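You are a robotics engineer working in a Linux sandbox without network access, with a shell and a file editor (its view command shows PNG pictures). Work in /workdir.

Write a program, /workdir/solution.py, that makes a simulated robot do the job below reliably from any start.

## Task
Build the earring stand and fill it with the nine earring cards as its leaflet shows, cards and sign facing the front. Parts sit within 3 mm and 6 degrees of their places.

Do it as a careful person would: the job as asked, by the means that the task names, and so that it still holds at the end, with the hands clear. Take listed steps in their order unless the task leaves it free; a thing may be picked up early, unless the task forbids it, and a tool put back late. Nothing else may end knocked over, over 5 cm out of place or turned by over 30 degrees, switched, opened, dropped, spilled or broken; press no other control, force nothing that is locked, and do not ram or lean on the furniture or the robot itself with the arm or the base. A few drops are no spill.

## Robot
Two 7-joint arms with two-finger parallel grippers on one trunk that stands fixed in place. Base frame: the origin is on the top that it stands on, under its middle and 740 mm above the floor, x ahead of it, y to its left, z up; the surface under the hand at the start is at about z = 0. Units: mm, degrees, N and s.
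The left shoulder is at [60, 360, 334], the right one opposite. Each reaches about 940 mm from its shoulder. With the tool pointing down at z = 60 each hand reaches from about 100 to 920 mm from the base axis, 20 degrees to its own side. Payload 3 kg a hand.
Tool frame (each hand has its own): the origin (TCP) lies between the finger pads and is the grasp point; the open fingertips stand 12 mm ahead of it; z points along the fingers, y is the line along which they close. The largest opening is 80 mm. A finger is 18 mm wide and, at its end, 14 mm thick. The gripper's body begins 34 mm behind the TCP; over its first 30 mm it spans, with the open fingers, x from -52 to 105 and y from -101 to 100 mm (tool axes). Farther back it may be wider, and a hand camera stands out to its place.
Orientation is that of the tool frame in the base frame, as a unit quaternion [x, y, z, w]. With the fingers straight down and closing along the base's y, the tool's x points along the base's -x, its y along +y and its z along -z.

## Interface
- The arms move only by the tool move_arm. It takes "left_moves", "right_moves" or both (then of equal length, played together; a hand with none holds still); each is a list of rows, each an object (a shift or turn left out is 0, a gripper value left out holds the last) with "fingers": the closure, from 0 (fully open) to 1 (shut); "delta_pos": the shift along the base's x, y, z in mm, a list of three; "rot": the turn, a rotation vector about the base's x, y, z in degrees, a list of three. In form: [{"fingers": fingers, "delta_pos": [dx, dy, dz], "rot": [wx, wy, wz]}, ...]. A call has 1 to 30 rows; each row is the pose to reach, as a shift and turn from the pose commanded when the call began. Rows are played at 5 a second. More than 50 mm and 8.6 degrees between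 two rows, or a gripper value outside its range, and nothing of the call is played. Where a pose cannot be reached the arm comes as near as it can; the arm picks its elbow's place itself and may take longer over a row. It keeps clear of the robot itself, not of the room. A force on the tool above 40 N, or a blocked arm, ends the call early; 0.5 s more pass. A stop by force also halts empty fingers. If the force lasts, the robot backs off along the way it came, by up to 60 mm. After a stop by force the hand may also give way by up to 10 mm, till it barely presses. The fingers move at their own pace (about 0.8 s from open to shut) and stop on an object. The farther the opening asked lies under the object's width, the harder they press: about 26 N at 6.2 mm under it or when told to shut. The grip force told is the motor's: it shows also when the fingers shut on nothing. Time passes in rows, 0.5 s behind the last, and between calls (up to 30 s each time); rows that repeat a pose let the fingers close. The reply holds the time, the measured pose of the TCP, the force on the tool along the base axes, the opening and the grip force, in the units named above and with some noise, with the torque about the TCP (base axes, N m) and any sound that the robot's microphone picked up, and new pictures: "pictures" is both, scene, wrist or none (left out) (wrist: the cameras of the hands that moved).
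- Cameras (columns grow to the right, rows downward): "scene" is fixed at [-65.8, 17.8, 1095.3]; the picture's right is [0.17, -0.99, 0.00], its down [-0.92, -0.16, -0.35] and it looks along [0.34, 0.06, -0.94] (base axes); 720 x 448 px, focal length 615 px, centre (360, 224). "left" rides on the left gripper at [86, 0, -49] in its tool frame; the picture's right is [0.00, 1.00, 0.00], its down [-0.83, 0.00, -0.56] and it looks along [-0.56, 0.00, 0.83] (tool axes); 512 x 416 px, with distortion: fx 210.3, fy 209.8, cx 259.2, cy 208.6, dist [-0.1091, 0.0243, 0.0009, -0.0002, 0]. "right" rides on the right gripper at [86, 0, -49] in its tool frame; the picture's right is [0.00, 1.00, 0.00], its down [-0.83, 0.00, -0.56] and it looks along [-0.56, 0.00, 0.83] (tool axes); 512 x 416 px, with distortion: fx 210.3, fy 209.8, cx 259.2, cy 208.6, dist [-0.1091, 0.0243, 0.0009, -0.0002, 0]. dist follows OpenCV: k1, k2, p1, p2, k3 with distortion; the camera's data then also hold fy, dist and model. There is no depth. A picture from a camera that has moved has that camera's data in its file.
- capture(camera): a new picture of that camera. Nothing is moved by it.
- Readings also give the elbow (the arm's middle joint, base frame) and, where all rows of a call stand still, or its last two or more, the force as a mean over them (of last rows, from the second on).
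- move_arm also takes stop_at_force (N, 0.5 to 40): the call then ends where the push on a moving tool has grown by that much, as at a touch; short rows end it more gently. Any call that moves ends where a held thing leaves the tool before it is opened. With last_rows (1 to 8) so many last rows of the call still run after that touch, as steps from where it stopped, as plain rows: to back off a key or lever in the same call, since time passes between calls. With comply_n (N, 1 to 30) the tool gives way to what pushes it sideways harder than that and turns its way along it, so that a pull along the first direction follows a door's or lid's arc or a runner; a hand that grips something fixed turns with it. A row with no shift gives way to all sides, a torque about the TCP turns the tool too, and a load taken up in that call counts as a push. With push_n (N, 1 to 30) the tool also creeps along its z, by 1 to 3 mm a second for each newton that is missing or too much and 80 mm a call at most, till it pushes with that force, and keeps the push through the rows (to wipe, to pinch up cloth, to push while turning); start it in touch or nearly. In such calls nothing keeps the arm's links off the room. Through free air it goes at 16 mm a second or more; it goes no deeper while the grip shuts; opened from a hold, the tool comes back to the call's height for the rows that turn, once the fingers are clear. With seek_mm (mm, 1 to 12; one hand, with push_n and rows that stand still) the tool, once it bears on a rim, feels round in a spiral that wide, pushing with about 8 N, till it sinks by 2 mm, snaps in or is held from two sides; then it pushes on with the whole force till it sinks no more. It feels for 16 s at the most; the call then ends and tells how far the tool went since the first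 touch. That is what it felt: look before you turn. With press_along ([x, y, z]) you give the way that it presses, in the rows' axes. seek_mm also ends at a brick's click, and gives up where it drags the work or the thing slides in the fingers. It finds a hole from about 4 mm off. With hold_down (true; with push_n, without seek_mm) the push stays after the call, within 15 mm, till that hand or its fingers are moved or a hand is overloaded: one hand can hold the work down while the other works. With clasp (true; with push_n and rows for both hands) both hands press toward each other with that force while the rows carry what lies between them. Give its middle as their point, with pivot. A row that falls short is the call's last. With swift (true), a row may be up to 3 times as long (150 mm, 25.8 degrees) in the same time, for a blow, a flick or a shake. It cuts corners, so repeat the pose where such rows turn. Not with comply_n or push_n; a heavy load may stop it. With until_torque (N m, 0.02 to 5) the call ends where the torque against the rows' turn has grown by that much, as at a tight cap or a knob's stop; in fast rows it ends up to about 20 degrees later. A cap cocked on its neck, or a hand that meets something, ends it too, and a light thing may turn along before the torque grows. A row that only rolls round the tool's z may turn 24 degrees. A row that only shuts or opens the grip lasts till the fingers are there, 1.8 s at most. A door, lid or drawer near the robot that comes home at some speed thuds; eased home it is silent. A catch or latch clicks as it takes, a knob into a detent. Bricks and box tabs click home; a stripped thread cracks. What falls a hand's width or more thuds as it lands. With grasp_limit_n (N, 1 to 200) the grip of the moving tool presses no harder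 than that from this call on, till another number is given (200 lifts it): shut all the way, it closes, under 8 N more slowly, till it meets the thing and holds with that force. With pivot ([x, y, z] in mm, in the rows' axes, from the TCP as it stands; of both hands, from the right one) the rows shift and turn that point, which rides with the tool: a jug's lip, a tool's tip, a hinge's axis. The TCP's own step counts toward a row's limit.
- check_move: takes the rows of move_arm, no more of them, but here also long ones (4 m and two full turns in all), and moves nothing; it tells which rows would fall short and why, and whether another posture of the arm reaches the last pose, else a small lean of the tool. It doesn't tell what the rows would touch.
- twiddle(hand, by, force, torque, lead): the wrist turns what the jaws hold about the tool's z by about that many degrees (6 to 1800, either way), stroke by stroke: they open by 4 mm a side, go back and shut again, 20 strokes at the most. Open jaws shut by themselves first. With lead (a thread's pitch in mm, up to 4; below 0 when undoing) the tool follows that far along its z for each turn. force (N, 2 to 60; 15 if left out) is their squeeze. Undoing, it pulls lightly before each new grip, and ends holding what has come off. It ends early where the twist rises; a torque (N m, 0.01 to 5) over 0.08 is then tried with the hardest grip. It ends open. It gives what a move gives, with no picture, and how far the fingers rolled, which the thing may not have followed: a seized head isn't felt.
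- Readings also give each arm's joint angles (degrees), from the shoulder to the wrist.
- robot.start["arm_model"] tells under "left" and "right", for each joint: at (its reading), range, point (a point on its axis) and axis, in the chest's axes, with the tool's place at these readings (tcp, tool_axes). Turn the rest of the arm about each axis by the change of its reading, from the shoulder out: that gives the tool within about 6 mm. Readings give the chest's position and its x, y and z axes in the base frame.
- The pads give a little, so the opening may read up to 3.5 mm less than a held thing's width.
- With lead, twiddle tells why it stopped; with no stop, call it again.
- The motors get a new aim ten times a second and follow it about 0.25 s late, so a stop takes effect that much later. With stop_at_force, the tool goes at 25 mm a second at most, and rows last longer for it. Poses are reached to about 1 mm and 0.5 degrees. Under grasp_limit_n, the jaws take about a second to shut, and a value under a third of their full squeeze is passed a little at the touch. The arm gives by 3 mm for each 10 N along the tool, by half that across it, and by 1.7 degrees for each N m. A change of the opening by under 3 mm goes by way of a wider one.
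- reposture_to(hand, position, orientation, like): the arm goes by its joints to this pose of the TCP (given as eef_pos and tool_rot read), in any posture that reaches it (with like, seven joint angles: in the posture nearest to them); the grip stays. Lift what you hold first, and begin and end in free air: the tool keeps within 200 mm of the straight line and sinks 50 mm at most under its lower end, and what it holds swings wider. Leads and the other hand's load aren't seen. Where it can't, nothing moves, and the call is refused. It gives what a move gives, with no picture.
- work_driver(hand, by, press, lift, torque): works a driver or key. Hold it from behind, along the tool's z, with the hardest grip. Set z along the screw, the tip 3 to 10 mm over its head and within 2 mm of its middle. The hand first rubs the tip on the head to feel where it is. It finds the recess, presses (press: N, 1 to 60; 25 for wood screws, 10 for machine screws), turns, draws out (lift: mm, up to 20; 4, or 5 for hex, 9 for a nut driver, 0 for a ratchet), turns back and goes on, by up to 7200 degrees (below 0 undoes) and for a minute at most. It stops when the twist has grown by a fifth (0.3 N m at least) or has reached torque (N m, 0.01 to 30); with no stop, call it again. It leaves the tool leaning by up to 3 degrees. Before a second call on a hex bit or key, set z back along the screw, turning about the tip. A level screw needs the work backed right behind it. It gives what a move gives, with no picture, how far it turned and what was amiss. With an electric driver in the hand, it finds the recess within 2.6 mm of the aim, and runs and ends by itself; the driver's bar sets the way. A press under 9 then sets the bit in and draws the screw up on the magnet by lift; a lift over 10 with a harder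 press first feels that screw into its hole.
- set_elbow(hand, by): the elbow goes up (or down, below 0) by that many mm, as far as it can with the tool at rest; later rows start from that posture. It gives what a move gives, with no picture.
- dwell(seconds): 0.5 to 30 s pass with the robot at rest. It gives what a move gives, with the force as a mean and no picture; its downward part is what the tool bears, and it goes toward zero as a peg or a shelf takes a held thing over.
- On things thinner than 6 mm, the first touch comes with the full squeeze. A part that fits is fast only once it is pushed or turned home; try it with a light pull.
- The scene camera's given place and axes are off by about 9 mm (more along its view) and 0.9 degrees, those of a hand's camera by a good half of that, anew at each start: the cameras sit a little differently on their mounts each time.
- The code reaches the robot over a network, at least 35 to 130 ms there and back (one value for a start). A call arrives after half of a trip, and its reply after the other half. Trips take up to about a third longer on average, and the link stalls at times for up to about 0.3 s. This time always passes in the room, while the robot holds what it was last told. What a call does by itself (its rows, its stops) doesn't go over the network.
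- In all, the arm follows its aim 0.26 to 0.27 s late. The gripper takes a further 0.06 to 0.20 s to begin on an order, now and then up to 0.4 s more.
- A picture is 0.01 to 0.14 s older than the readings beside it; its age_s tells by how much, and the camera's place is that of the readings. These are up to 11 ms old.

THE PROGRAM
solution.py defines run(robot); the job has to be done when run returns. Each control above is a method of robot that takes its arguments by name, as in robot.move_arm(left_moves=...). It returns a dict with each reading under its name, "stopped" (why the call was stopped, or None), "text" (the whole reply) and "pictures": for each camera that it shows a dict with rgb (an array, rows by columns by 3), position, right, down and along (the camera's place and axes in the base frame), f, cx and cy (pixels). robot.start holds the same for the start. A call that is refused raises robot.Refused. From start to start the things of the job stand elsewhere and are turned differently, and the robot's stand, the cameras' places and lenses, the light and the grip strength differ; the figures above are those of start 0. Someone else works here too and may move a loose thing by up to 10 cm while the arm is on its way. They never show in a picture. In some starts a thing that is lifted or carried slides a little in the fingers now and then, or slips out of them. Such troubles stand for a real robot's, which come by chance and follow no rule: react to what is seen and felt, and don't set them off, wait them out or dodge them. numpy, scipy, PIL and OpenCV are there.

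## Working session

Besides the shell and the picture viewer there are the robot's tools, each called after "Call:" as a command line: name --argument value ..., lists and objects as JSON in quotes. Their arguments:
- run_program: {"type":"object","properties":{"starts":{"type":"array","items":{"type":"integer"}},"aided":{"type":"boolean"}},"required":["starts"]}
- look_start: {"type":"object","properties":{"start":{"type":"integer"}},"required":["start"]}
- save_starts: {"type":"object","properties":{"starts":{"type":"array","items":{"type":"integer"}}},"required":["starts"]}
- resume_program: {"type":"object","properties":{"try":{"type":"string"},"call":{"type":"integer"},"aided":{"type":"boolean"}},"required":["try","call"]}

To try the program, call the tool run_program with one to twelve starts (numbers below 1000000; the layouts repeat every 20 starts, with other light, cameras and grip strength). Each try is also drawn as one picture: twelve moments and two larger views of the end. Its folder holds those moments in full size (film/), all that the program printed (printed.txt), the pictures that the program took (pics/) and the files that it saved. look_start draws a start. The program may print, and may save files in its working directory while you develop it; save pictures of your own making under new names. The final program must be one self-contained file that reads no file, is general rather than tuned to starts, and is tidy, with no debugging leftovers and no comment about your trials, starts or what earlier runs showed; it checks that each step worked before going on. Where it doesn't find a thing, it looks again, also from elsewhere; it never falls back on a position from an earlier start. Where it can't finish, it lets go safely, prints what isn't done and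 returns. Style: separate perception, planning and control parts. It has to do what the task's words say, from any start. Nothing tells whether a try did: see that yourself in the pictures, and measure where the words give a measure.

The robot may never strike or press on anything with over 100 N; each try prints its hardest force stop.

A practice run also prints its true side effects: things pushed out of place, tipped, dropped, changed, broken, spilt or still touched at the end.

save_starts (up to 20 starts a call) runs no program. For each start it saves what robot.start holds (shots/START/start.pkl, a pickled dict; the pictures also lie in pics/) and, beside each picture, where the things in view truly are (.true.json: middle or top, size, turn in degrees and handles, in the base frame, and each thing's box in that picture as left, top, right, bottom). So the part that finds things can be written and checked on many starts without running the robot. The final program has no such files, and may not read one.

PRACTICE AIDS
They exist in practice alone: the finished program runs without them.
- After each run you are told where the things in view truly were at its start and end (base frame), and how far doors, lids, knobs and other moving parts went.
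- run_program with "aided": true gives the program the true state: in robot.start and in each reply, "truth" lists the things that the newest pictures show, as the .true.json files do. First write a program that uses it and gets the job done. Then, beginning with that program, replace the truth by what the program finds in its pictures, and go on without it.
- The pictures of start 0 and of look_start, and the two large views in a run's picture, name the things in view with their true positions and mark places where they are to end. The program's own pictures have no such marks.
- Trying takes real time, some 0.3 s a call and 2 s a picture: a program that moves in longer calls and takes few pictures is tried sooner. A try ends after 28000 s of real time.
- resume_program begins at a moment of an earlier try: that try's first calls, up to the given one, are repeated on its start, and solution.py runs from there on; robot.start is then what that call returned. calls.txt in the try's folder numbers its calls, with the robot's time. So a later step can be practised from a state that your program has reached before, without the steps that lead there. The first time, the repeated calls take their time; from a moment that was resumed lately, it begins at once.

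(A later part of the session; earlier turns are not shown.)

```bash
cd /workdir; ls; ls dev dev/src; wc -l dev/src/*.py; cat dev/build.sh dev/py dev/ed.py
```

```text
dev
pics
runs
shots
solution.py
start0
view
dev:
build.sh
cal0.py
cal1.py
cal6.pkl
cal_cam.npy
cal_eef.npy
cal_mix.npy
dlib.py
ed.py
layouts.py
mont.py
o2.py
ortho.py
py
sol.py
src
x_debug.py
x_survey.py
xlib.py

dev/src:
00_geometry.py
10_shapes.py
20_views.py
21_fit.py
22_find.py
30_kinematics.py
31_routes.py
40_control.py
50_survey.py
  163 dev/src/00_geometry.py
  139 dev/src/10_shapes.py
   81 dev/src/20_views.py
  184 dev/src/21_fit.py
  144 dev/src/22_find.py
  140 dev/src/30_kinematics.py
  151 dev/src/31_routes.py
   60 dev/src/40_control.py
   70 dev/src/50_survey.py
 1132 total
#!/bin/bash
# build.sh            -> solution.py (final form) and dev/sol.py (importable copy)
# build.sh EXTRA.py.. -> the same with development extras appended to solution.py
cd /workdir
python3 - "$@" <<'PY'
import sys,glob
t="\n\n".join(open(f).read().rstrip("\n")+"\n" for f in sorted(glob.glob('dev/src/*.py')))
open('dev/sol.py','w').write(t)
if sys.argv[1:]!=['lib']:
    open('solution.py','w').write(t+"".join("\n\n"+open(f).read() for f in sys.argv[1:]))
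PY
#!/bin/bash
export PYTHONPATH=$PYTHONPATH:/workdir/dev OMP_NUM_THREADS=1 OPENBLAS_NUM_THREADS=1
exec python3 "$@"
def sub(f,*pairs):
    import glob
    f,=glob.glob('/workdir/dev/src/'+f+'*'); s=open(f).read()
    for a,b in zip(pairs[::2],pairs[1::2]):
        assert s.count(a)==1,(f,s.count(a),a); s=s.replace(a,b)
    open(f,'w').write(s)
```

```bash
cd /workdir; cat dev/src/00_geometry.py dev/src/10_shapes.py
```

```text
"""Builds the earring stand and fills it with its nine cards, as the leaflet shows.

The file has five parts: geometry, the shapes of the kit and of the robot, perception, planning and control.
The job at the end ties them together. Lengths are in mm, angles in degrees, poses are 4 x 4 matrices.
"""
import heapq
import itertools
from dataclasses import dataclass, field, replace

import cv2
import numpy as np
from scipy.spatial.transform import Rotation

HANDS = ("left", "right")
OTHER = {"left": "right", "right": "left"}
UP = np.array([0.0, 0.0, 1.0])


class Trouble(Exception):
    """A step did not work out."""


# ======================================================================================================
# Geometry
# ======================================================================================================

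def pose_of(position, rotation=None):
    pose = np.eye(4)
    pose[:3, 3] = position
    if rotation is not None:
        pose[:3, :3] = rotation
    return pose


def shift(x=0.0, y=0.0, z=0.0):
    return pose_of((x, y, z))


def turn(x=0.0, y=0.0, z=0.0):
    return pose_of((0, 0, 0), cv2.Rodrigues(np.radians([float(x), y, z]))[0])


def motion(six):
    """The pose for a shift and a rotation vector."""
    return shift(*six[:3]) @ turn(*six[3:])


def six_of(pose):
    return np.r_[pose[:3, 3], Rotation.from_matrix(pose[:3, :3]).as_rotvec(degrees=True)]


def inverse(pose):
    return pose_of(-pose[:3, :3].T @ pose[:3, 3], pose[:3, :3].T)


def carry(pose, points):
    return np.asarray(points) @ pose[:3, :3].T + pose[:3, 3]


def apart(a, b):
    """The distance and the angle between two poses."""
    six = six_of(inverse(a) @ b)
    return length(six[:3]), length(six[3:])


def between(a, b, share):
    """The pose at that share of the straight way from a to b."""
    return a @ motion(six_of(inverse(a) @ b) * share)


def heading(pose):
    return np.degrees(np.arctan2(pose[1, 0], pose[0, 0]))


def dot(a, b):
    return np.einsum("...i,...i->...", a, b)


def length(vectors):
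    return np.sqrt(dot(vectors, vectors))


def unit(vectors):
    return vectors / np.maximum(length(vectors), 1e-9)[..., None]


@dataclass
class Solids:
    """Turned boxes: middles, axes (as columns), half sizes and a radius added all round. A ball has no size."""
    middle: np.ndarray
    axes: np.ndarray
    half: np.ndarray
    radius: np.ndarray

    @staticmethod
    def boxes(spans):
        """From rows of (x from, x to, y from, y to, z from, z to)."""
        spans = np.array(spans, float).reshape(-1, 3, 2)
        return Solids(spans.mean(2), np.tile(np.eye(3), (len(spans), 1, 1)), np.abs(np.diff(spans)[..., 0]) / 2,
                      np.zeros(len(spans)))

    @staticmethod
    def balls(rows):
        """From rows of (x, y, z, radius)."""
        rows = np.reshape(rows, (-1, 4))
        return Solids.boxes(np.repeat(rows[:, :3], 2, axis=1)).grown(rows[:, 3])

    @staticmethod
    def join(groups):
        groups = [vars(group).values() for group in (Solids.boxes([]), *groups)]
        return Solids(*map(np.concatenate, zip(*groups)))

    def at(self, poses):
        """These solids at one pose, or at each of several poses."""
        poses = np.reshape(poses, (-1, 1, 4, 4))
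        middle = (poses[..., :3, :3] @ self.middle[..., None])[..., 0] + poses[..., :3, 3]
        return Solids(middle.reshape(-1, 3), (poses[..., :3, :3] @ self.axes).reshape(-1, 3, 3),
                      np.tile(self.half, (len(poses), 1)), np.tile(self.radius, len(poses)))

    def grown(self, margin):
        return replace(self, radius=self.radius + margin)

    def distances(self, points):
        """From each point (rows) to each solid (columns)."""
        local = np.tensordot(points, self.axes, (1, 1)) - np.einsum("bi,bij->bj", self.middle, self.axes)
        return length(np.maximum(np.abs(local) - self.half, 0)) - self.radius

    def gaps(self, others, enough):
        """For each solid the least gap to the others (below 0: the overlap), or `enough` if it is wider."""
        gaps = np.full(len(self.middle), float(enough))
        rough = others.distances(self.middle) - (length(self.half) + self.radius)[:, None]
        i, j = np.nonzero(rough < enough)
        a, b = self.half[i], others.half[j]
        rot = self.axes[i].transpose(0, 2, 1) @ others.axes[j]
        t = np.einsum("ni,nij->nj", others.middle[j] - self.middle[i], self.axes[i])
        size = np.abs(rot)
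        gap = np.maximum(np.abs(t) - a - dot(size, b[:, None]),
                         np.abs(np.einsum("ni,nij->nj", t, rot)) - b - np.einsum("ni,nij->nj", a, size)).max(1)
        for (m, m1, m2), (n, n1, n2) in itertools.product(((0, 1, 2), (1, 2, 0), (2, 0, 1)), repeat=2):
            sine = np.hypot(rot[:, m1, n], rot[:, m2, n])
            across = (np.abs(t[:, m2] * rot[:, m1, n] - t[:, m1] * rot[:, m2, n])
                      - a[:, m1] * size[:, m2, n] - a[:, m2] * size[:, m1, n]
                      - b[:, n1] * size[:, m, n2] - b[:, n2] * size[:, m, n1])
            gap = np.where(sine > 0.05, np.maximum(gap, across / np.maximum(sine, 0.05)), gap)
        gap = np.maximum(gap, length(np.maximum(np.abs(t) - a, 0)) - length(b))
        np.minimum.at(gaps, i, np.maximum(gap - self.radius[i] - others.radius[j], rough[i, j]))
        return gaps

    def hide(self, eye, points):
        """Which of the points lie behind a solid, seen from the eye."""
        hidden = np.zeros(len(points), bool)
        rays = points - eye
        offset = self.middle - eye
        reach = length(self.half) + self.radius
        along = unit(rays) @ offset.T
        i, j = np.nonzero((dot(offset, offset) - along ** 2 < reach ** 2) & (along > -reach))
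        origin = np.einsum("bi,bij->bj", -offset, self.axes)[j]
        ray = np.einsum("ni,nij->nj", rays[i], self.axes[j])
        ray[np.abs(ray) < 1e-9] = 1e-9
        middle, spread = -origin / ray, (self.half + self.radius[:, None])[j] / np.abs(ray)
        enter, leave = (middle - spread).max(1, initial=0), (middle + spread).min(1, initial=1)
        hidden[i[enter < leave]] = True
        return hidden
# ======================================================================================================
# Shapes. A part's origin is the middle of its foot; on the finished stand its x points to the back.
# ======================================================================================================

@dataclass
class Edges:
    """Points on convex edges, each with the edge's direction and the normals and widths of its two faces."""
    point: np.ndarray
    along: np.ndarray
    normals: np.ndarray
    widths: np.ndarray


def box_edges(span, sign):
    """The edges of a box (sign 1), or of a hollow (sign -1) that opens in any of its faces."""
    span, axes = np.reshape(span, (3, 2)).astype(float), np.eye(3)
    size = span[:, 1] - span[:, 0]
    for k, end_i, end_j in itertools.product(range(3), (0, 1), (0, 1)):
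        i, j = (k + 1) % 3, (k + 2) % 3
        first, second = axes[i] * (2 * end_i - 1), axes[j] * (2 * end_j - 1)
        faces = ([((first, second), (size[j], size[i]))] if sign > 0 else
                 [((first, -second), (6.0, size[i])), ((-first, second), (size[j], 6.0))])
        count = int(2.2 * np.sqrt(max(size[k] - 4, 0)))
        for place in span[k, 0] + 1.5 + (size[k] - 3) * (np.arange(count) + 0.5) / max(count, 1):
            point = axes[k] * place + axes[i] * span[i, end_i] + axes[j] * span[j, end_j]
            yield from ((point, axes[k], normals, widths) for normals, widths in faces)


def radial(degrees):
    return turn(z=degrees)[:3, 0]


def hole_edges(middle, radius):
    for angle in range(0, 360, 24):
        yield middle + radius * radial(angle), radial(angle + 90), (UP, -radial(angle)), (6.0, 12.0)


def rod_edges(radius, height):
    for angle in range(0, 360, 15):
        out = radial(angle)
        for z in np.linspace(3, height - 3, 30):
            yield radius * out + z * UP, UP, (radial(angle - 7.5), radial(angle + 7.5)), (45.0, 45.0)
        for z, normal in ((0.0, -UP), (height, UP)):
            yield (radius - 0.7) * out + z * UP, radial(angle + 90), (normal, out), (2 * radius, height)


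class Shape:
    """A kind of thing: boxes, less hollows, of one material. Further edges and solids may be added."""

    def __init__(self, material, boxes, hollows=(), edges=()):
        self.material = material
        self.solids = self.core = Solids.boxes(boxes)
        self.hollows = Solids.boxes(hollows)
        spans = np.reshape(boxes, (-1, 3, 2))
        self.low, self.high = spans[..., 0].min(0), spans[..., 1].max(0)
        self.middle = (self.low + self.high) / 2
        self.corners = np.array(list(itertools.product(*zip(self.low, self.high))), float)
        rows = [row for span in boxes for row in box_edges(span, 1)]
        rows += [row for span in hollows for row in box_edges(span, -1)]
        self.edges = Edges(*map(np.array, zip(*self.convex(rows), *edges)))
        inner = np.random.default_rng(0).uniform(0.1, 0.9, (200, 3)) * (self.high - self.low) + self.low
        self.inner = inner[self.holds(inner)][:100]

    def holds(self, points):
        return ((self.core.distances(points) <= 0).any(1)) & ~(self.hollows.distances(points) <= 0).any(1)

    def convex(self, rows):
        point, _, normals, _ = map(np.array, zip(*rows))
        full = [self.holds(point + 0.1 * (a * normals[:, 0] + b * normals[:, 1])) for a in (-1, 1) for b in (-1, 1)]
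        return itertools.compress(rows, full[0] & ~np.any(full[1:], axis=0))


def rod_shape(material, radius, height):
    shape = Shape(material, [(-radius, radius, -radius, radius, 0, height)])
    shape.edges = Edges(*map(np.array, zip(*rod_edges(radius, height))))
    shape.core = Solids.boxes([])
    return shape


def card_shape(material):
    shape = Shape(material, [(-0.75, 0.75, -25, 25, 0, 66)])
    shape.solids = Solids.join([shape.core, EARRINGS])
    shape.inner = shape.inner[EARRINGS.distances(shape.inner)[:, 0] > 2]
    return shape


SIDES = (1, -1)
STEPS = ((-47, 52), (0, 86), (47, 120))
CARD_PITCH = 59
EARRINGS = Solids.boxes([(-4.5, 0, -20, 20, 19, 49)])

BASE = Shape("walnut", [(-85, 85, -115, 115, 0, 26)],
             [(-59.2, 42.2, 97 * side - 3.45, 97 * side + 3.45, 6, 26) for side in SIDES],
             [row for side in SIDES for row in hole_edges((70, 60 * side, 26), 6.3)])
CHEEK = Shape("birch", [(-50, 50, -3, 3, 0, 20), (-63.5, -24.7, -3, 3, 20, 52), (-24.7, 22.3, -3, 3, 20, 86),
                        (22.3, 63.5, -3, 3, 20, 120)], [(x - 9.5, x + 9.5, -3, 3, z - 8, z) for x, z in STEPS])
RAIL = Shape("walnut", [(-9, 9, -112, 112, 0, 19)],
             [(-9, 9, 97 * side - 3.75, 97 * side + 3.75, 0, 5) for side in SIDES]
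             + [(-2.7, 2.7, CARD_PITCH * k - 27, CARD_PITCH * k + 27, 7, 19) for k in (-1, 0, 1)])
POST = rod_shape("birch", 6, 212)
SIGN = Shape("birch", [(-11, 11, -80, 80, 0, 36)])
CARDS = {"hoop": card_shape("black"), "drop": card_shape("kraft"), "daisy": card_shape("white")}
HOLDER = Shape("grey", [(-95, 95, -40, 40, 0, 26)])
RACK = Shape("grey", [(-61.5, 61.5, -94.3, 94.3, 0, 17)])

HAND = Solids.boxes([(-20, 20, -95, 95, -45, -35), (-24, 24, -102, 102, -82, -45), (-33, 33, -102, 102, -125, -82),
                     (-53, -20, -19, 19, -82, -45)])
CAMERA = Solids.boxes([(72, 111, -22, 22, -84, -46), (25, 80, -12, 12, -101, -68)])
FINGERTIP = 10.5
WIDEST = 80.0

# The table, the camera's mast, and the bounds that the arms keep to, ahead and to the right.
FIXTURES = Solids.boxes([(-500, 1500, -2000, 2000, -100, 0), (-70, 45, -45, 45, 0, 1200),
                         (730, 900, -2000, 2000, 0, 2000), (-500, 1500, -1000, -870, 0, 2000)])


def finger_solids(opening):
    spans = ((0, 14, -7, FINGERTIP), (6, 21, -15, -7), (12, 27, -36, -15))
    return Solids.boxes([(-10, 10, side * (opening / 2 + inner), side * (opening / 2 + outer), back, front)
                         for side in SIDES for inner, outer, back, front in spans])


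def hand_solids(opening):
    return Solids.join([HAND, CAMERA, finger_solids(opening)])


@dataclass(eq=False)
class Thing:
    name: str
    shape: Shape
    pose: np.ndarray

    @property
    def middle(self):
        return carry(self.pose, self.shape.middle)


def solids_of(things):
    return Solids.join(thing.shape.solids.at(thing.pose) for thing in things)
```

```bash
cd /workdir; cat dev/src/20_views.py dev/src/21_fit.py dev/src/22_find.py
```

```text
# ======================================================================================================
# Perception
# ======================================================================================================

GIVEN_MOUNT = shift(86, 0, -49.3) @ turn(z=90) @ turn(x=-34.23)

# A tone is a colour told against the table's, in logarithms: lightness, warmth and greenness.
# Each material has a spread, and a tone in the light and one in the shade.
TO_TONE = np.array([[1 / 3, 1 / 3, 1 / 3], [1, 0, -1], [-0.5, 1, -0.5]], np.float32)
MATERIALS = {
    "table": ((0.22, 0.06, 0.03), (-0.05, 0.01, 0.0), (-0.45, 0.03, 0.0)),
    "walnut": ((0.30, 0.11, 0.03), (-0.80, 0.64, -0.035), (-1.40, 0.47, -0.04)),
    "birch": ((0.30, 0.12, 0.03), (-0.15, 0.64, 0.04), (-0.75, 0.53, 0.025)),
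    "grey": ((0.30, 0.07, 0.035), (-0.85, 0.20, -0.015), (-1.40, 0.17, -0.02)),
    "black": ((0.30, 0.10, 0.045), (-1.35, 0.23, -0.01), (-1.85, 0.25, -0.01)),
    "kraft": ((0.30, 0.14, 0.035), (-0.50, 0.68, 0.03), (-1.15, 0.66, 0.02)),
    "white": ((0.30, 0.08, 0.03), (0.10, 0.29, 0.0), (-0.55, 0.30, 0.0)),
}


def likeness(tones, material):
    """Near 1 where a tone may be that material's, near 0 where not."""
    spread, *means = np.float32(MATERIALS[material])
    lit, shaded = ((tones - mean) / spread for mean in means)
    return 1 / (1 + (np.minimum(dot(lit, lit), dot(shaded, shaded)) / 2.5) ** 3)


@dataclass(eq=False)
class View:
    """A picture of a hand camera. All views of one camera share its mount, which is refined in place;
    `slack` takes up what is left of this view's pose error, and `cover` is the robot as it stood."""
    picture: dict
    tool: np.ndarray
    mount: np.ndarray
    cover: Solids
    slack: np.ndarray = field(default_factory=shift)

    def __post_init__(self):
        logs = np.log(self.picture["rgb"][::4, ::4].reshape(-1, 3) + np.float32(10))
        blueness = logs[:, 2] - logs[:, 0]
        self.table_colour = np.median(logs[blueness > np.percentile(blueness, 97) - 0.07], axis=0)

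    @property
    def pose(self):
        return self.tool @ self.mount @ self.slack

    def pixels(self, points):
        """Where the points show; far outside the picture if they lie outside the lens's field."""
        lens = self.picture
        local = carry(inverse(self.pose).astype(points.dtype), points)
        depth = np.maximum(local[..., 2], 1e-3)
        x, y = np.clip(local[..., 0] / depth, -3, 3), np.clip(local[..., 1] / depth, -3, 3)
        k1, k2, p1, p2, k3 = map(float, lens["dist"])
        r = x * x + y * y
        gain = 1 + r * (k1 + r * (k2 + r * k3))
        u = (x * gain + 2 * p1 * x * y + p2 * (r + 2 * x * x)) * lens["f"] + lens["cx"] - 0.5
        v = (y * gain + 2 * p2 * x * y + p1 * (r + 2 * y * y)) * lens["fy"] + lens["cy"] - 0.5
        return np.stack([np.where(r < 4, u, -999), v], -1)

    def frames(self, pixels, border=6):
        rows, columns = self.picture["rgb"].shape[:2]
        return np.all((pixels > border) & (pixels < (columns - 1 - border, rows - 1 - border)), axis=-1)

    def shows(self, points, cover):
        """Which points lie in the picture and are hidden neither by the robot nor by the cover."""
        shown = self.frames(self.pixels(points))
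        shown[shown] = ~Solids.join([self.cover.grown(2.5), cover]).hide(self.pose[:3, 3], points[shown])
        return shown

    def colours(self, pixels, method=cv2.INTER_LINEAR):
        if not pixels.size:
            return np.zeros(pixels.shape[:-1] + (3,), np.float32)
        grid = pixels.reshape(len(pixels), -1, 2).astype(np.float32)
        colours = cv2.remap(self.picture["rgb"].astype(np.float32), grid, None, method, borderMode=cv2.BORDER_REPLICATE)
        return np.maximum(colours, 0).reshape(pixels.shape[:-1] + (3,))

    def tones_of(self, colours):
        return (np.log(colours + 10) - self.table_colour) @ TO_TONE.T

    def tones(self, points):
        return self.tones_of(self.colours(self.pixels(points)))
class Outline:
    """The points of a thing's edges that a view shows. On a rim the thing ends; `out` points away from it."""

    def __init__(self, thing, view, things):
        edges, eye = thing.shape.edges, carry(inverse(thing.pose), view.pose[:3, 3])
        rays = unit(eye - edges.point)
        facing = dot(edges.normals, rays[:, None])
        breadths = np.abs(facing) * edges.widths
        rim = (facing.max(1) > 0) & (facing.min(1) <= 0)
        crease = ((facing.min(1) > 0) & (dot(edges.normals[:, 0], edges.normals[:, 1]) < 0.5)
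                  & (breadths.min(1) * view.picture["f"] > 3 * length(eye - edges.point)))
        keep = np.flatnonzero(rim | crease)
        keep = keep[~thing.shape.core.hide(eye, edges.point[keep] + 0.05 * edges.normals[keep].sum(1))]
        cover = solids_of(other for other in things if other is not thing).grown(1.5)
        keep = keep[view.shows(carry(thing.pose, edges.point[keep]), cover)]
        out = unit(np.cross(edges.along[keep], rays[keep]))
        out *= np.where(dot(out, edges.normals[keep].sum(1)) < 0, -1, 1)[:, None]
        self.thing, self.view = thing, view
        self.rim, self.breadth = rim[keep], breadths[keep].sum(1)
        self.local = edges.point[keep], edges.along[keep], out
        self.update()

    def update(self):
        """Follows a small change of the thing's or the view's pose."""
        point, along, out = self.local
        rotation = self.thing.pose[:3, :3]
        self.point, self.out = carry(self.thing.pose, point), out @ rotation.T
        self.pixel, ahead, outside = self.view.pixels(self.point + 0.1 * np.array([0 * out, along @ rotation.T, self.out]))
        self.tangent = unit(ahead - self.pixel)
        across = outside - self.pixel
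        across -= self.tangent * dot(across, self.tangent)[:, None]
        self.normal, self.scale = unit(across), np.maximum(length(across) / 0.1, 0.05)

    def measure(self, reach):
        """Looks up to `reach` pixels to both sides for the picture's edge: its place and how much it counts."""
        steps = np.arange(-reach - 1.5, reach + 1.6, 0.5)
        lines = self.pixel[:, None] + self.normal[:, None] * steps[:, None]
        strips = lines[:, None] + np.array([-1.0, 0, 1])[:, None, None] * self.tangent[:, None, None]
        profile = self.view.colours(strips, cv2.INTER_CUBIC).mean(1)
        slope = length((profile[:, 3:] - profile[:, :-3]) @ TO_TONE.T * (1.7, 1.5, 1.5))
        steps = steps[2:-3] + 0.25
        before, here, after = slope[:, :-2], slope[:, 1:-1], slope[:, 2:]
        peaks = np.sqrt(here) * (here >= before) * (here > after) * np.exp(-0.5 * (steps / reach) ** 2)
        own = likeness(self.view.tones_of(profile[self.rim]), self.thing.shape.material)
        peaks[self.rim] *= 1 + 0.7 * (own[:, :-5] - own[:, 5:])
        best = np.arange(len(peaks)), peaks.argmax(1)
        bend = np.maximum(2 * here[best] - before[best] - after[best], 1e-3)
        offset = steps[best[1]] + np.clip(0.25 * (after[best] - before[best]) / bend, -0.25, 0.25)
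        self.found = self.pixel + self.normal * offset[:, None]
        self.worth = (peaks[best] > 0) * np.clip((here[best] - 4) / 12, 0, 1)

    def misses(self):
        return dot(self.found - self.pixel, self.normal)

    def slopes(self, frame):
        """How many pixels each point goes outward for a mm or a degree of motion in the frame."""
        push = self.out * self.scale[:, None]
        return np.c_[push @ frame[:3, :3], np.radians(np.cross(self.point - frame[:3, 3], push) @ frame[:3, :3])]


class Freedom:
    """Things that may shift and turn together, in the axes of a frame and by about the given spread."""

    def __init__(self, things, frame, spread):
        self.things, self.frame, self.spread = things, frame, np.maximum(spread, 1e-3)
        self.origins = [inverse(frame) @ thing.pose for thing in things]
        self.six = np.zeros(6)
        self.covariance = np.diag(self.spread ** 2)

    def set(self, six):
        self.six = six
        for thing, origin in zip(self.things, self.origins):
            thing.pose = self.frame @ motion(six) @ origin

    def doubt(self):
        """The standard deviation of the worst known corner."""
        arms = np.concatenate([carry(origin, t.shape.corners) for t, origin in zip(self.things, self.origins)])
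        slopes = [np.c_[np.eye(3), np.radians(np.cross(np.eye(3), arm).T)] for arm in arms]
        return np.sqrt(max(np.trace(slope @ self.covariance @ slope.T) for slope in slopes))


def search(freedom, views, things, random, trials=450):
    """Moves the free things to where their rims part their own colour from another one, trying many poses."""
    best = freedom.six[None]
    for narrowing, pixels in ((1.2, 12.0), (0.5, 8.0), (0.25, 5.0), (0.12, 3.5), (0.06, 2.5)):
        noise = random.normal(0, freedom.spread, (trials, 6))
        single = np.eye(6)[random.choice(6, trials // 3, p=freedom.spread / freedom.spread.sum())]
        noise *= np.r_[np.zeros((len(best), 6)), 1.2 * single, np.full((trials, 6), narrowing)][:trials]
        sixes = np.resize(best, (trials, 6)) + noise
        turns = freedom.frame[:3, :3] @ Rotation.from_rotvec(sixes[:, 3:], degrees=True).as_matrix()
        shifts = carry(freedom.frame, sixes[:, :3])
        to_frame = inverse(freedom.frame @ motion(freedom.six))
        outlines = [Outline(thing, view, things) for thing in freedom.things for view in views]
        stride = sum(line.rim.sum() for line in outlines) // 160 + 1
        scores = [np.zeros((trials, 1))]
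        for line in outlines:
            rim = np.flatnonzero(line.rim)[::stride]
            far = random.uniform(1.2, pixels, len(rim)) / line.scale[rim]
            offsets = np.array([-np.minimum(far, line.breadth[rim] / 2), far])
            probes = carry(to_frame, line.point[rim] + offsets[..., None] * line.out[rim]).reshape(-1, 3)
            tones = line.view.tones((probes @ turns.transpose(0, 2, 1) + shifts[:, None]).astype(np.float32))
            inside, outside = np.split(tones, 2, axis=1)
            contrast = np.minimum(length((inside - outside) * np.float32((2.0, 3.5, 6.0))), 1)
            scores.append((0.15 + 0.85 * likeness(inside, line.thing.shape.material)) * (0.25 + 0.75 * contrast))
        score = np.concatenate(scores, axis=1).mean(1) - 0.002 * np.sum((sixes / freedom.spread) ** 2, axis=1)
        best = sixes[np.argsort(-score)[:6]]
        freedom.set(best[0])


VIEW_SPREAD = np.array([0.4, 0.4, 0.4, 0.08, 0.08, 0.08])
MOUNT_SPREAD = np.array([6.0, 6.0, 6.0, 0.5, 0.5, 0.5])


def refine(freedoms, views, things, anchors=(), reaches=(3.0, 2.0, 1.5), mounts=()):
    """Fits the free things, the views' slack and the given mounts to the edges in the pictures.
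    The anchors stay where they are and so tie the views down."""
    owners = {thing: k for k, freedom in enumerate(freedoms) for thing in freedom.things}
    spreads = np.concatenate([f.spread for f in freedoms] + [VIEW_SPREAD] * len(views) + [MOUNT_SPREAD] * len(mounts))
    for reach in reaches:
        outlines = [Outline(thing, view, things) for thing in (*owners, *anchors) for view in views]
        outlines = [line for line in outlines if len(line.point)]
        for line in outlines:
            line.measure(reach)
        for tolerance in (reach / 2, reach / 3, reach / 4):
            state = np.concatenate([f.six for f in freedoms] + [six_of(view.slack) for view in views]
                                   + [six_of(inverse(GIVEN_MOUNT) @ mount) for mount in mounts])
            matrix, vector = np.diag(spreads ** -2), -state / spreads ** 2
            for line in outlines:
                line.update()
                camera = -line.slopes(line.view.pose)
                blocks = {len(freedoms) + views.index(line.view): camera}
                blocks.update({len(freedoms) + len(views) + k: camera
                               for k, mount in enumerate(mounts) if mount is line.view.mount})
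                if line.thing in owners:
                    freedom = freedoms[owners[line.thing]]
                    blocks[owners[line.thing]] = line.slopes(freedom.frame @ shift(*freedom.six[:3]))
                columns = (6 * np.array(list(blocks))[:, None] + np.arange(6)).ravel()
                slopes, misses = np.hstack(list(blocks.values())), line.misses()
                weighted = slopes.T * line.worth / (1 + (misses / tolerance) ** 2)
                matrix[np.ix_(columns, columns)] += weighted @ slopes
                vector[columns] += weighted @ misses
            covariance = np.linalg.inv(matrix)
            steps = iter((covariance @ vector).reshape(-1, 6))
            for k, freedom in enumerate(freedoms):
                freedom.set(freedom.six + next(steps))
                freedom.covariance = covariance[6 * k:6 * k + 6, 6 * k:6 * k + 6]
            for view in views:
                view.slack = view.slack @ motion(next(steps))
            for mount in mounts:
                mount[:] = mount @ motion(next(steps))


def agreement(subjects, views, things):
    """From 0 to 1: how well the pictures bear out the subjects' edges and colours."""
    edges, colours = [np.zeros(5)], [np.zeros(2)]
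    for thing, view in itertools.product(subjects, views):
        line = Outline(thing, view, things)
        line.measure(2.0)
        inside = line.point - line.out * np.minimum(2.5 / line.scale, line.breadth / 2)[:, None]
        own = np.minimum(0.4 + 2 * likeness(view.tones(inside), thing.shape.material), 1)
        edges.append((own * np.minimum(2 * line.worth, 1) * (np.abs(line.misses()) < 1.5))[line.rim])
        inner = carry(thing.pose, thing.shape.inner)
        inner = inner[view.shows(inner, solids_of(other for other in things if other is not thing))]
        colours.append(likeness(view.tones(inner), thing.shape.material))
    return min(np.concatenate(edges).mean(), 1.3 * np.concatenate(colours).mean())


def locate(freedom, views, things, anchors=(), attempts=3):
    """Finds the free things near where they are thought to be, and returns the agreement."""
    slacks, results = [view.slack for view in views], []
    for attempt in range(attempts):
        freedom.set(np.zeros(6))
        search(freedom, views, things, np.random.default_rng(attempt))
        refine([freedom], views, things, anchors)
        results.append((agreement(freedom.things, views, things), freedom.six, [view.slack for view in views]))
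        for view, slack in zip(views, slacks):
            view.slack = slack
        if results[-1][0] > 0.8:
            break
    agreed, six, slacks = max(results, key=lambda result: result[0])
    freedom.set(six)
    for view, slack in zip(views, slacks):
        view.slack = slack
    return agreed
def on_table(shift_by, turn_by):
    """The spread of a thing that stays flat on the table."""
    return np.array([shift_by, shift_by, 0, 0, 0, turn_by], float)


def best_views(views, points, count=3):
    """Those views that show the points largest."""
    sizes = [view.shows(points, Solids.boxes([])).mean() / length(view.pose[:3, 3] - points.mean(0)) for view in views]
    return [views[k] for k in np.argsort(sizes)[::-1][:count] if sizes[k] > 0]


class Chart:
    """A stretch of the table as seen from straight above, put together from several views."""
    CELL = 3.0

    def __init__(self, views, low=(60, -800), high=(800, 1000)):
        self.views = views
        self.grid = np.stack(np.meshgrid(*map(np.arange, low, high, [self.CELL] * 2), [0.0], indexing="ij"), -1)[:, :, 0]

    def layer(self, materials, height):
        """For each cell at that height: how much it looks like one of the materials."""
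        points = (self.grid + height * UP).astype(np.float32)
        coarse = points[2::4, 2::4]
        total, weights = 0, 1e-6
        for view in self.views:
            rays = view.pose[:3, 3] - coarse
            shown = view.shows(coarse.reshape(-1, 3), Solids.boxes([])).reshape(coarse.shape[:2])
            weight = cv2.resize(shown * unit(rays)[..., 2] ** 4 * 300 / length(rays), points.shape[1::-1])
            tones = view.tones(points)
            total = total + weight * np.max([likeness(tones, material) for material in materials], axis=0)
            weights = weights + weight
        return (total / weights).astype(np.float32)

    def spots(self, shape, attitude=None, floor=0.0, also=()):
        """Yields the poses at which the shape may lie in that attitude, the likeliest first."""
        centred = (shift() if attitude is None else attitude) @ shift(*-shape.middle)
        half = np.abs(carry(centred, shape.corners)).max(0)
        layer = self.layer((shape.material, *also), floor + half[2])
        gap = 3 + 0.5 * half[2]
        reach = int((length(half[:2]) + gap + 15) / self.CELL)
        cells = np.moveaxis(np.mgrid[-reach:reach + 1, -reach:reach + 1], 0, -1) * self.CELL
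        scores, yaws = np.zeros_like(layer), np.zeros_like(layer)
        for yaw in range(-90, 90, 4):
            outside = (np.abs(cells @ turn(z=yaw)[:2, :2]) - half[:2]).max(-1)
            inner, ring = outside < 1, (outside > gap) & (outside < gap + 12)
            score = cv2.filter2D(layer, -1, np.float32(inner / inner.sum() - ring / ring.sum()),
                                 borderType=cv2.BORDER_CONSTANT)
            yaws[score > scores] = yaw
            scores = np.maximum(scores, score)
        while scores.max() > 0.15:
            cell = np.unravel_index(scores.argmax(), scores.shape)
            frame = shift(*self.grid[cell]) @ turn(z=yaws[cell])
            yield frame @ shift(z=floor + half[2]) @ centred
            scores[(np.abs(carry(inverse(frame), self.grid)) < half + 12).all(-1)] = 0

    def leaflets(self):
        """White boards that lean back from a straight foot on the table."""
        white, table = self.layer(["white"], 0), self.layer(["table"], 0)

        def mean_over(layer, start, stop):
            return np.mean([np.roll(layer, -cells, axis=0) for cells in range(start, stop)], axis=0)

        foot = mean_over(table, -6, 0) * mean_over(white, 1, 4) * np.minimum(2 * mean_over(white, 1, 30), 1)
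        foot *= (1 - mean_over(table, 1, 30)) ** 2 * (self.grid[..., 0] > 380) * (self.grid[..., 0] < 660)
        feet = self.grid[foot.argmax(0), np.arange(foot.shape[1])][foot.max(0) > 0.25]
        boards = []
        while len(feet):
            frames = [shift(*point) @ turn(z=yaw) for point in feet[::8] for yaw in range(-30, 31, 2)]
            frame = max(frames, key=lambda frame: np.sum(np.abs(carry(inverse(frame), feet)[:, 0]) < 6))
            local = carry(inverse(frame), feet)
            near = np.flatnonzero(np.abs(local[:, 0]) < 9)
            run = max(np.split(near, np.flatnonzero(np.diff(local[near, 1]) > 110) + 1), key=len)
            if len(run) < 35:
                break
            slope, offset = np.polyfit(local[run, 1], local[run, 0], 1)
            board = Shape("white", [(-2, 150, local[run[0], 1] - 6, local[run[-1], 1] + 6, 0, 315)])
            boards.append(Thing("leaflet", board, frame @ shift(offset) @ turn(z=-np.degrees(slope)) @ turn(y=28)))
            feet = np.delete(feet, np.s_[run[0]:run[-1] + 1], axis=0)
        return boards


def base_at(pose):
    return [Thing("base", BASE, pose)]


def holder_at(pose):
    return ([Thing("parts block", HOLDER, pose)]
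            + [Thing("cheek", CHEEK, pose @ shift(-24, 22 * side, 6)) for side in SIDES]
            + [Thing("post", POST, pose @ shift(76, 22 * side, 6)) for side in SIDES])


def rack_at(pose, views):
    """The card block and its cards, each of the kind that its colour tells."""
    group = [Thing("card block", RACK, pose)]
    for row, column in itertools.product((-1, 0, 1), repeat=2):
        group.append(Thing("card", CARDS["hoop"], pose @ shift(45 * row + 0.4, CARD_PITCH * column, 5) @ turn(y=-4.2)))
    for card in group[1:]:
        points = carry(card.pose, card.shape.inner)
        cover = solids_of(other for other in group if other is not card)
        votes = dict.fromkeys(CARDS, 0.0)
        for view in views:
            tones = view.tones(points[view.shows(points, cover)])
            facing = abs(dot(unit(view.pose[:3, 3] - card.middle), card.pose[:3, 0]))
            for kind, shape in CARDS.items():
                votes[kind] += facing ** 2 * likeness(tones, shape.material).sum()
        kind = max(votes, key=votes.get)
        card.name, card.shape = f"{kind} card", CARDS[kind]
    return group


def overlaps(thing, things):
    others = solids_of(other for other in things if other is not thing)
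    return thing.shape.solids.at(thing.pose).gaps(others, 1).min() < -4


def find(build, spots, views, things, yaws=(0,), most=6):
    """Builds a group of things at each spot in turn. Returns the first that the pictures bear out, or []."""
    for spot in itertools.islice(spots, most):
        results = []
        for yaw in yaws:
            frame = shift(*spot[:2, 3]) @ turn(z=heading(spot))
            group = build(frame @ turn(z=yaw) @ inverse(frame) @ spot)
            near = best_views(views, carry(group[0].pose, group[0].shape.inner))
            if near:
                results.append((locate(Freedom(group, frame, on_table(8, 5)), near, things + group, attempts=2), group))
        agreed, group = max(results, key=lambda result: result[0], default=(0, []))
        if agreed > 0.55 and not overlaps(group[0], things):
            return group
    return []


def calibrate(base, views, mounts):
    """Finds how the cameras sit on the hands, and where the base is, from views of the base."""
    agreeing = []
    for view in best_views(views, carry(base.pose, BASE.inner), len(views)):
        seen = replace(base)
        freedom = Freedom([seen], seen.pose, (9, 9, 7, 0.4, 0.4, 1.5))
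        if locate(freedom, [view], []) > 0.6 and freedom.doubt() < 6:
            view.slack = view.slack @ inverse(view.pose) @ base.pose @ inverse(seen.pose) @ view.pose
            agreeing.append(view)
        else:
            view.slack = shift()
    refine([Freedom([base], base.pose, on_table(20, 5))], agreeing, [], mounts=mounts)
    return [view for view in agreeing if agreement([base], [view], []) > 0.55]
```

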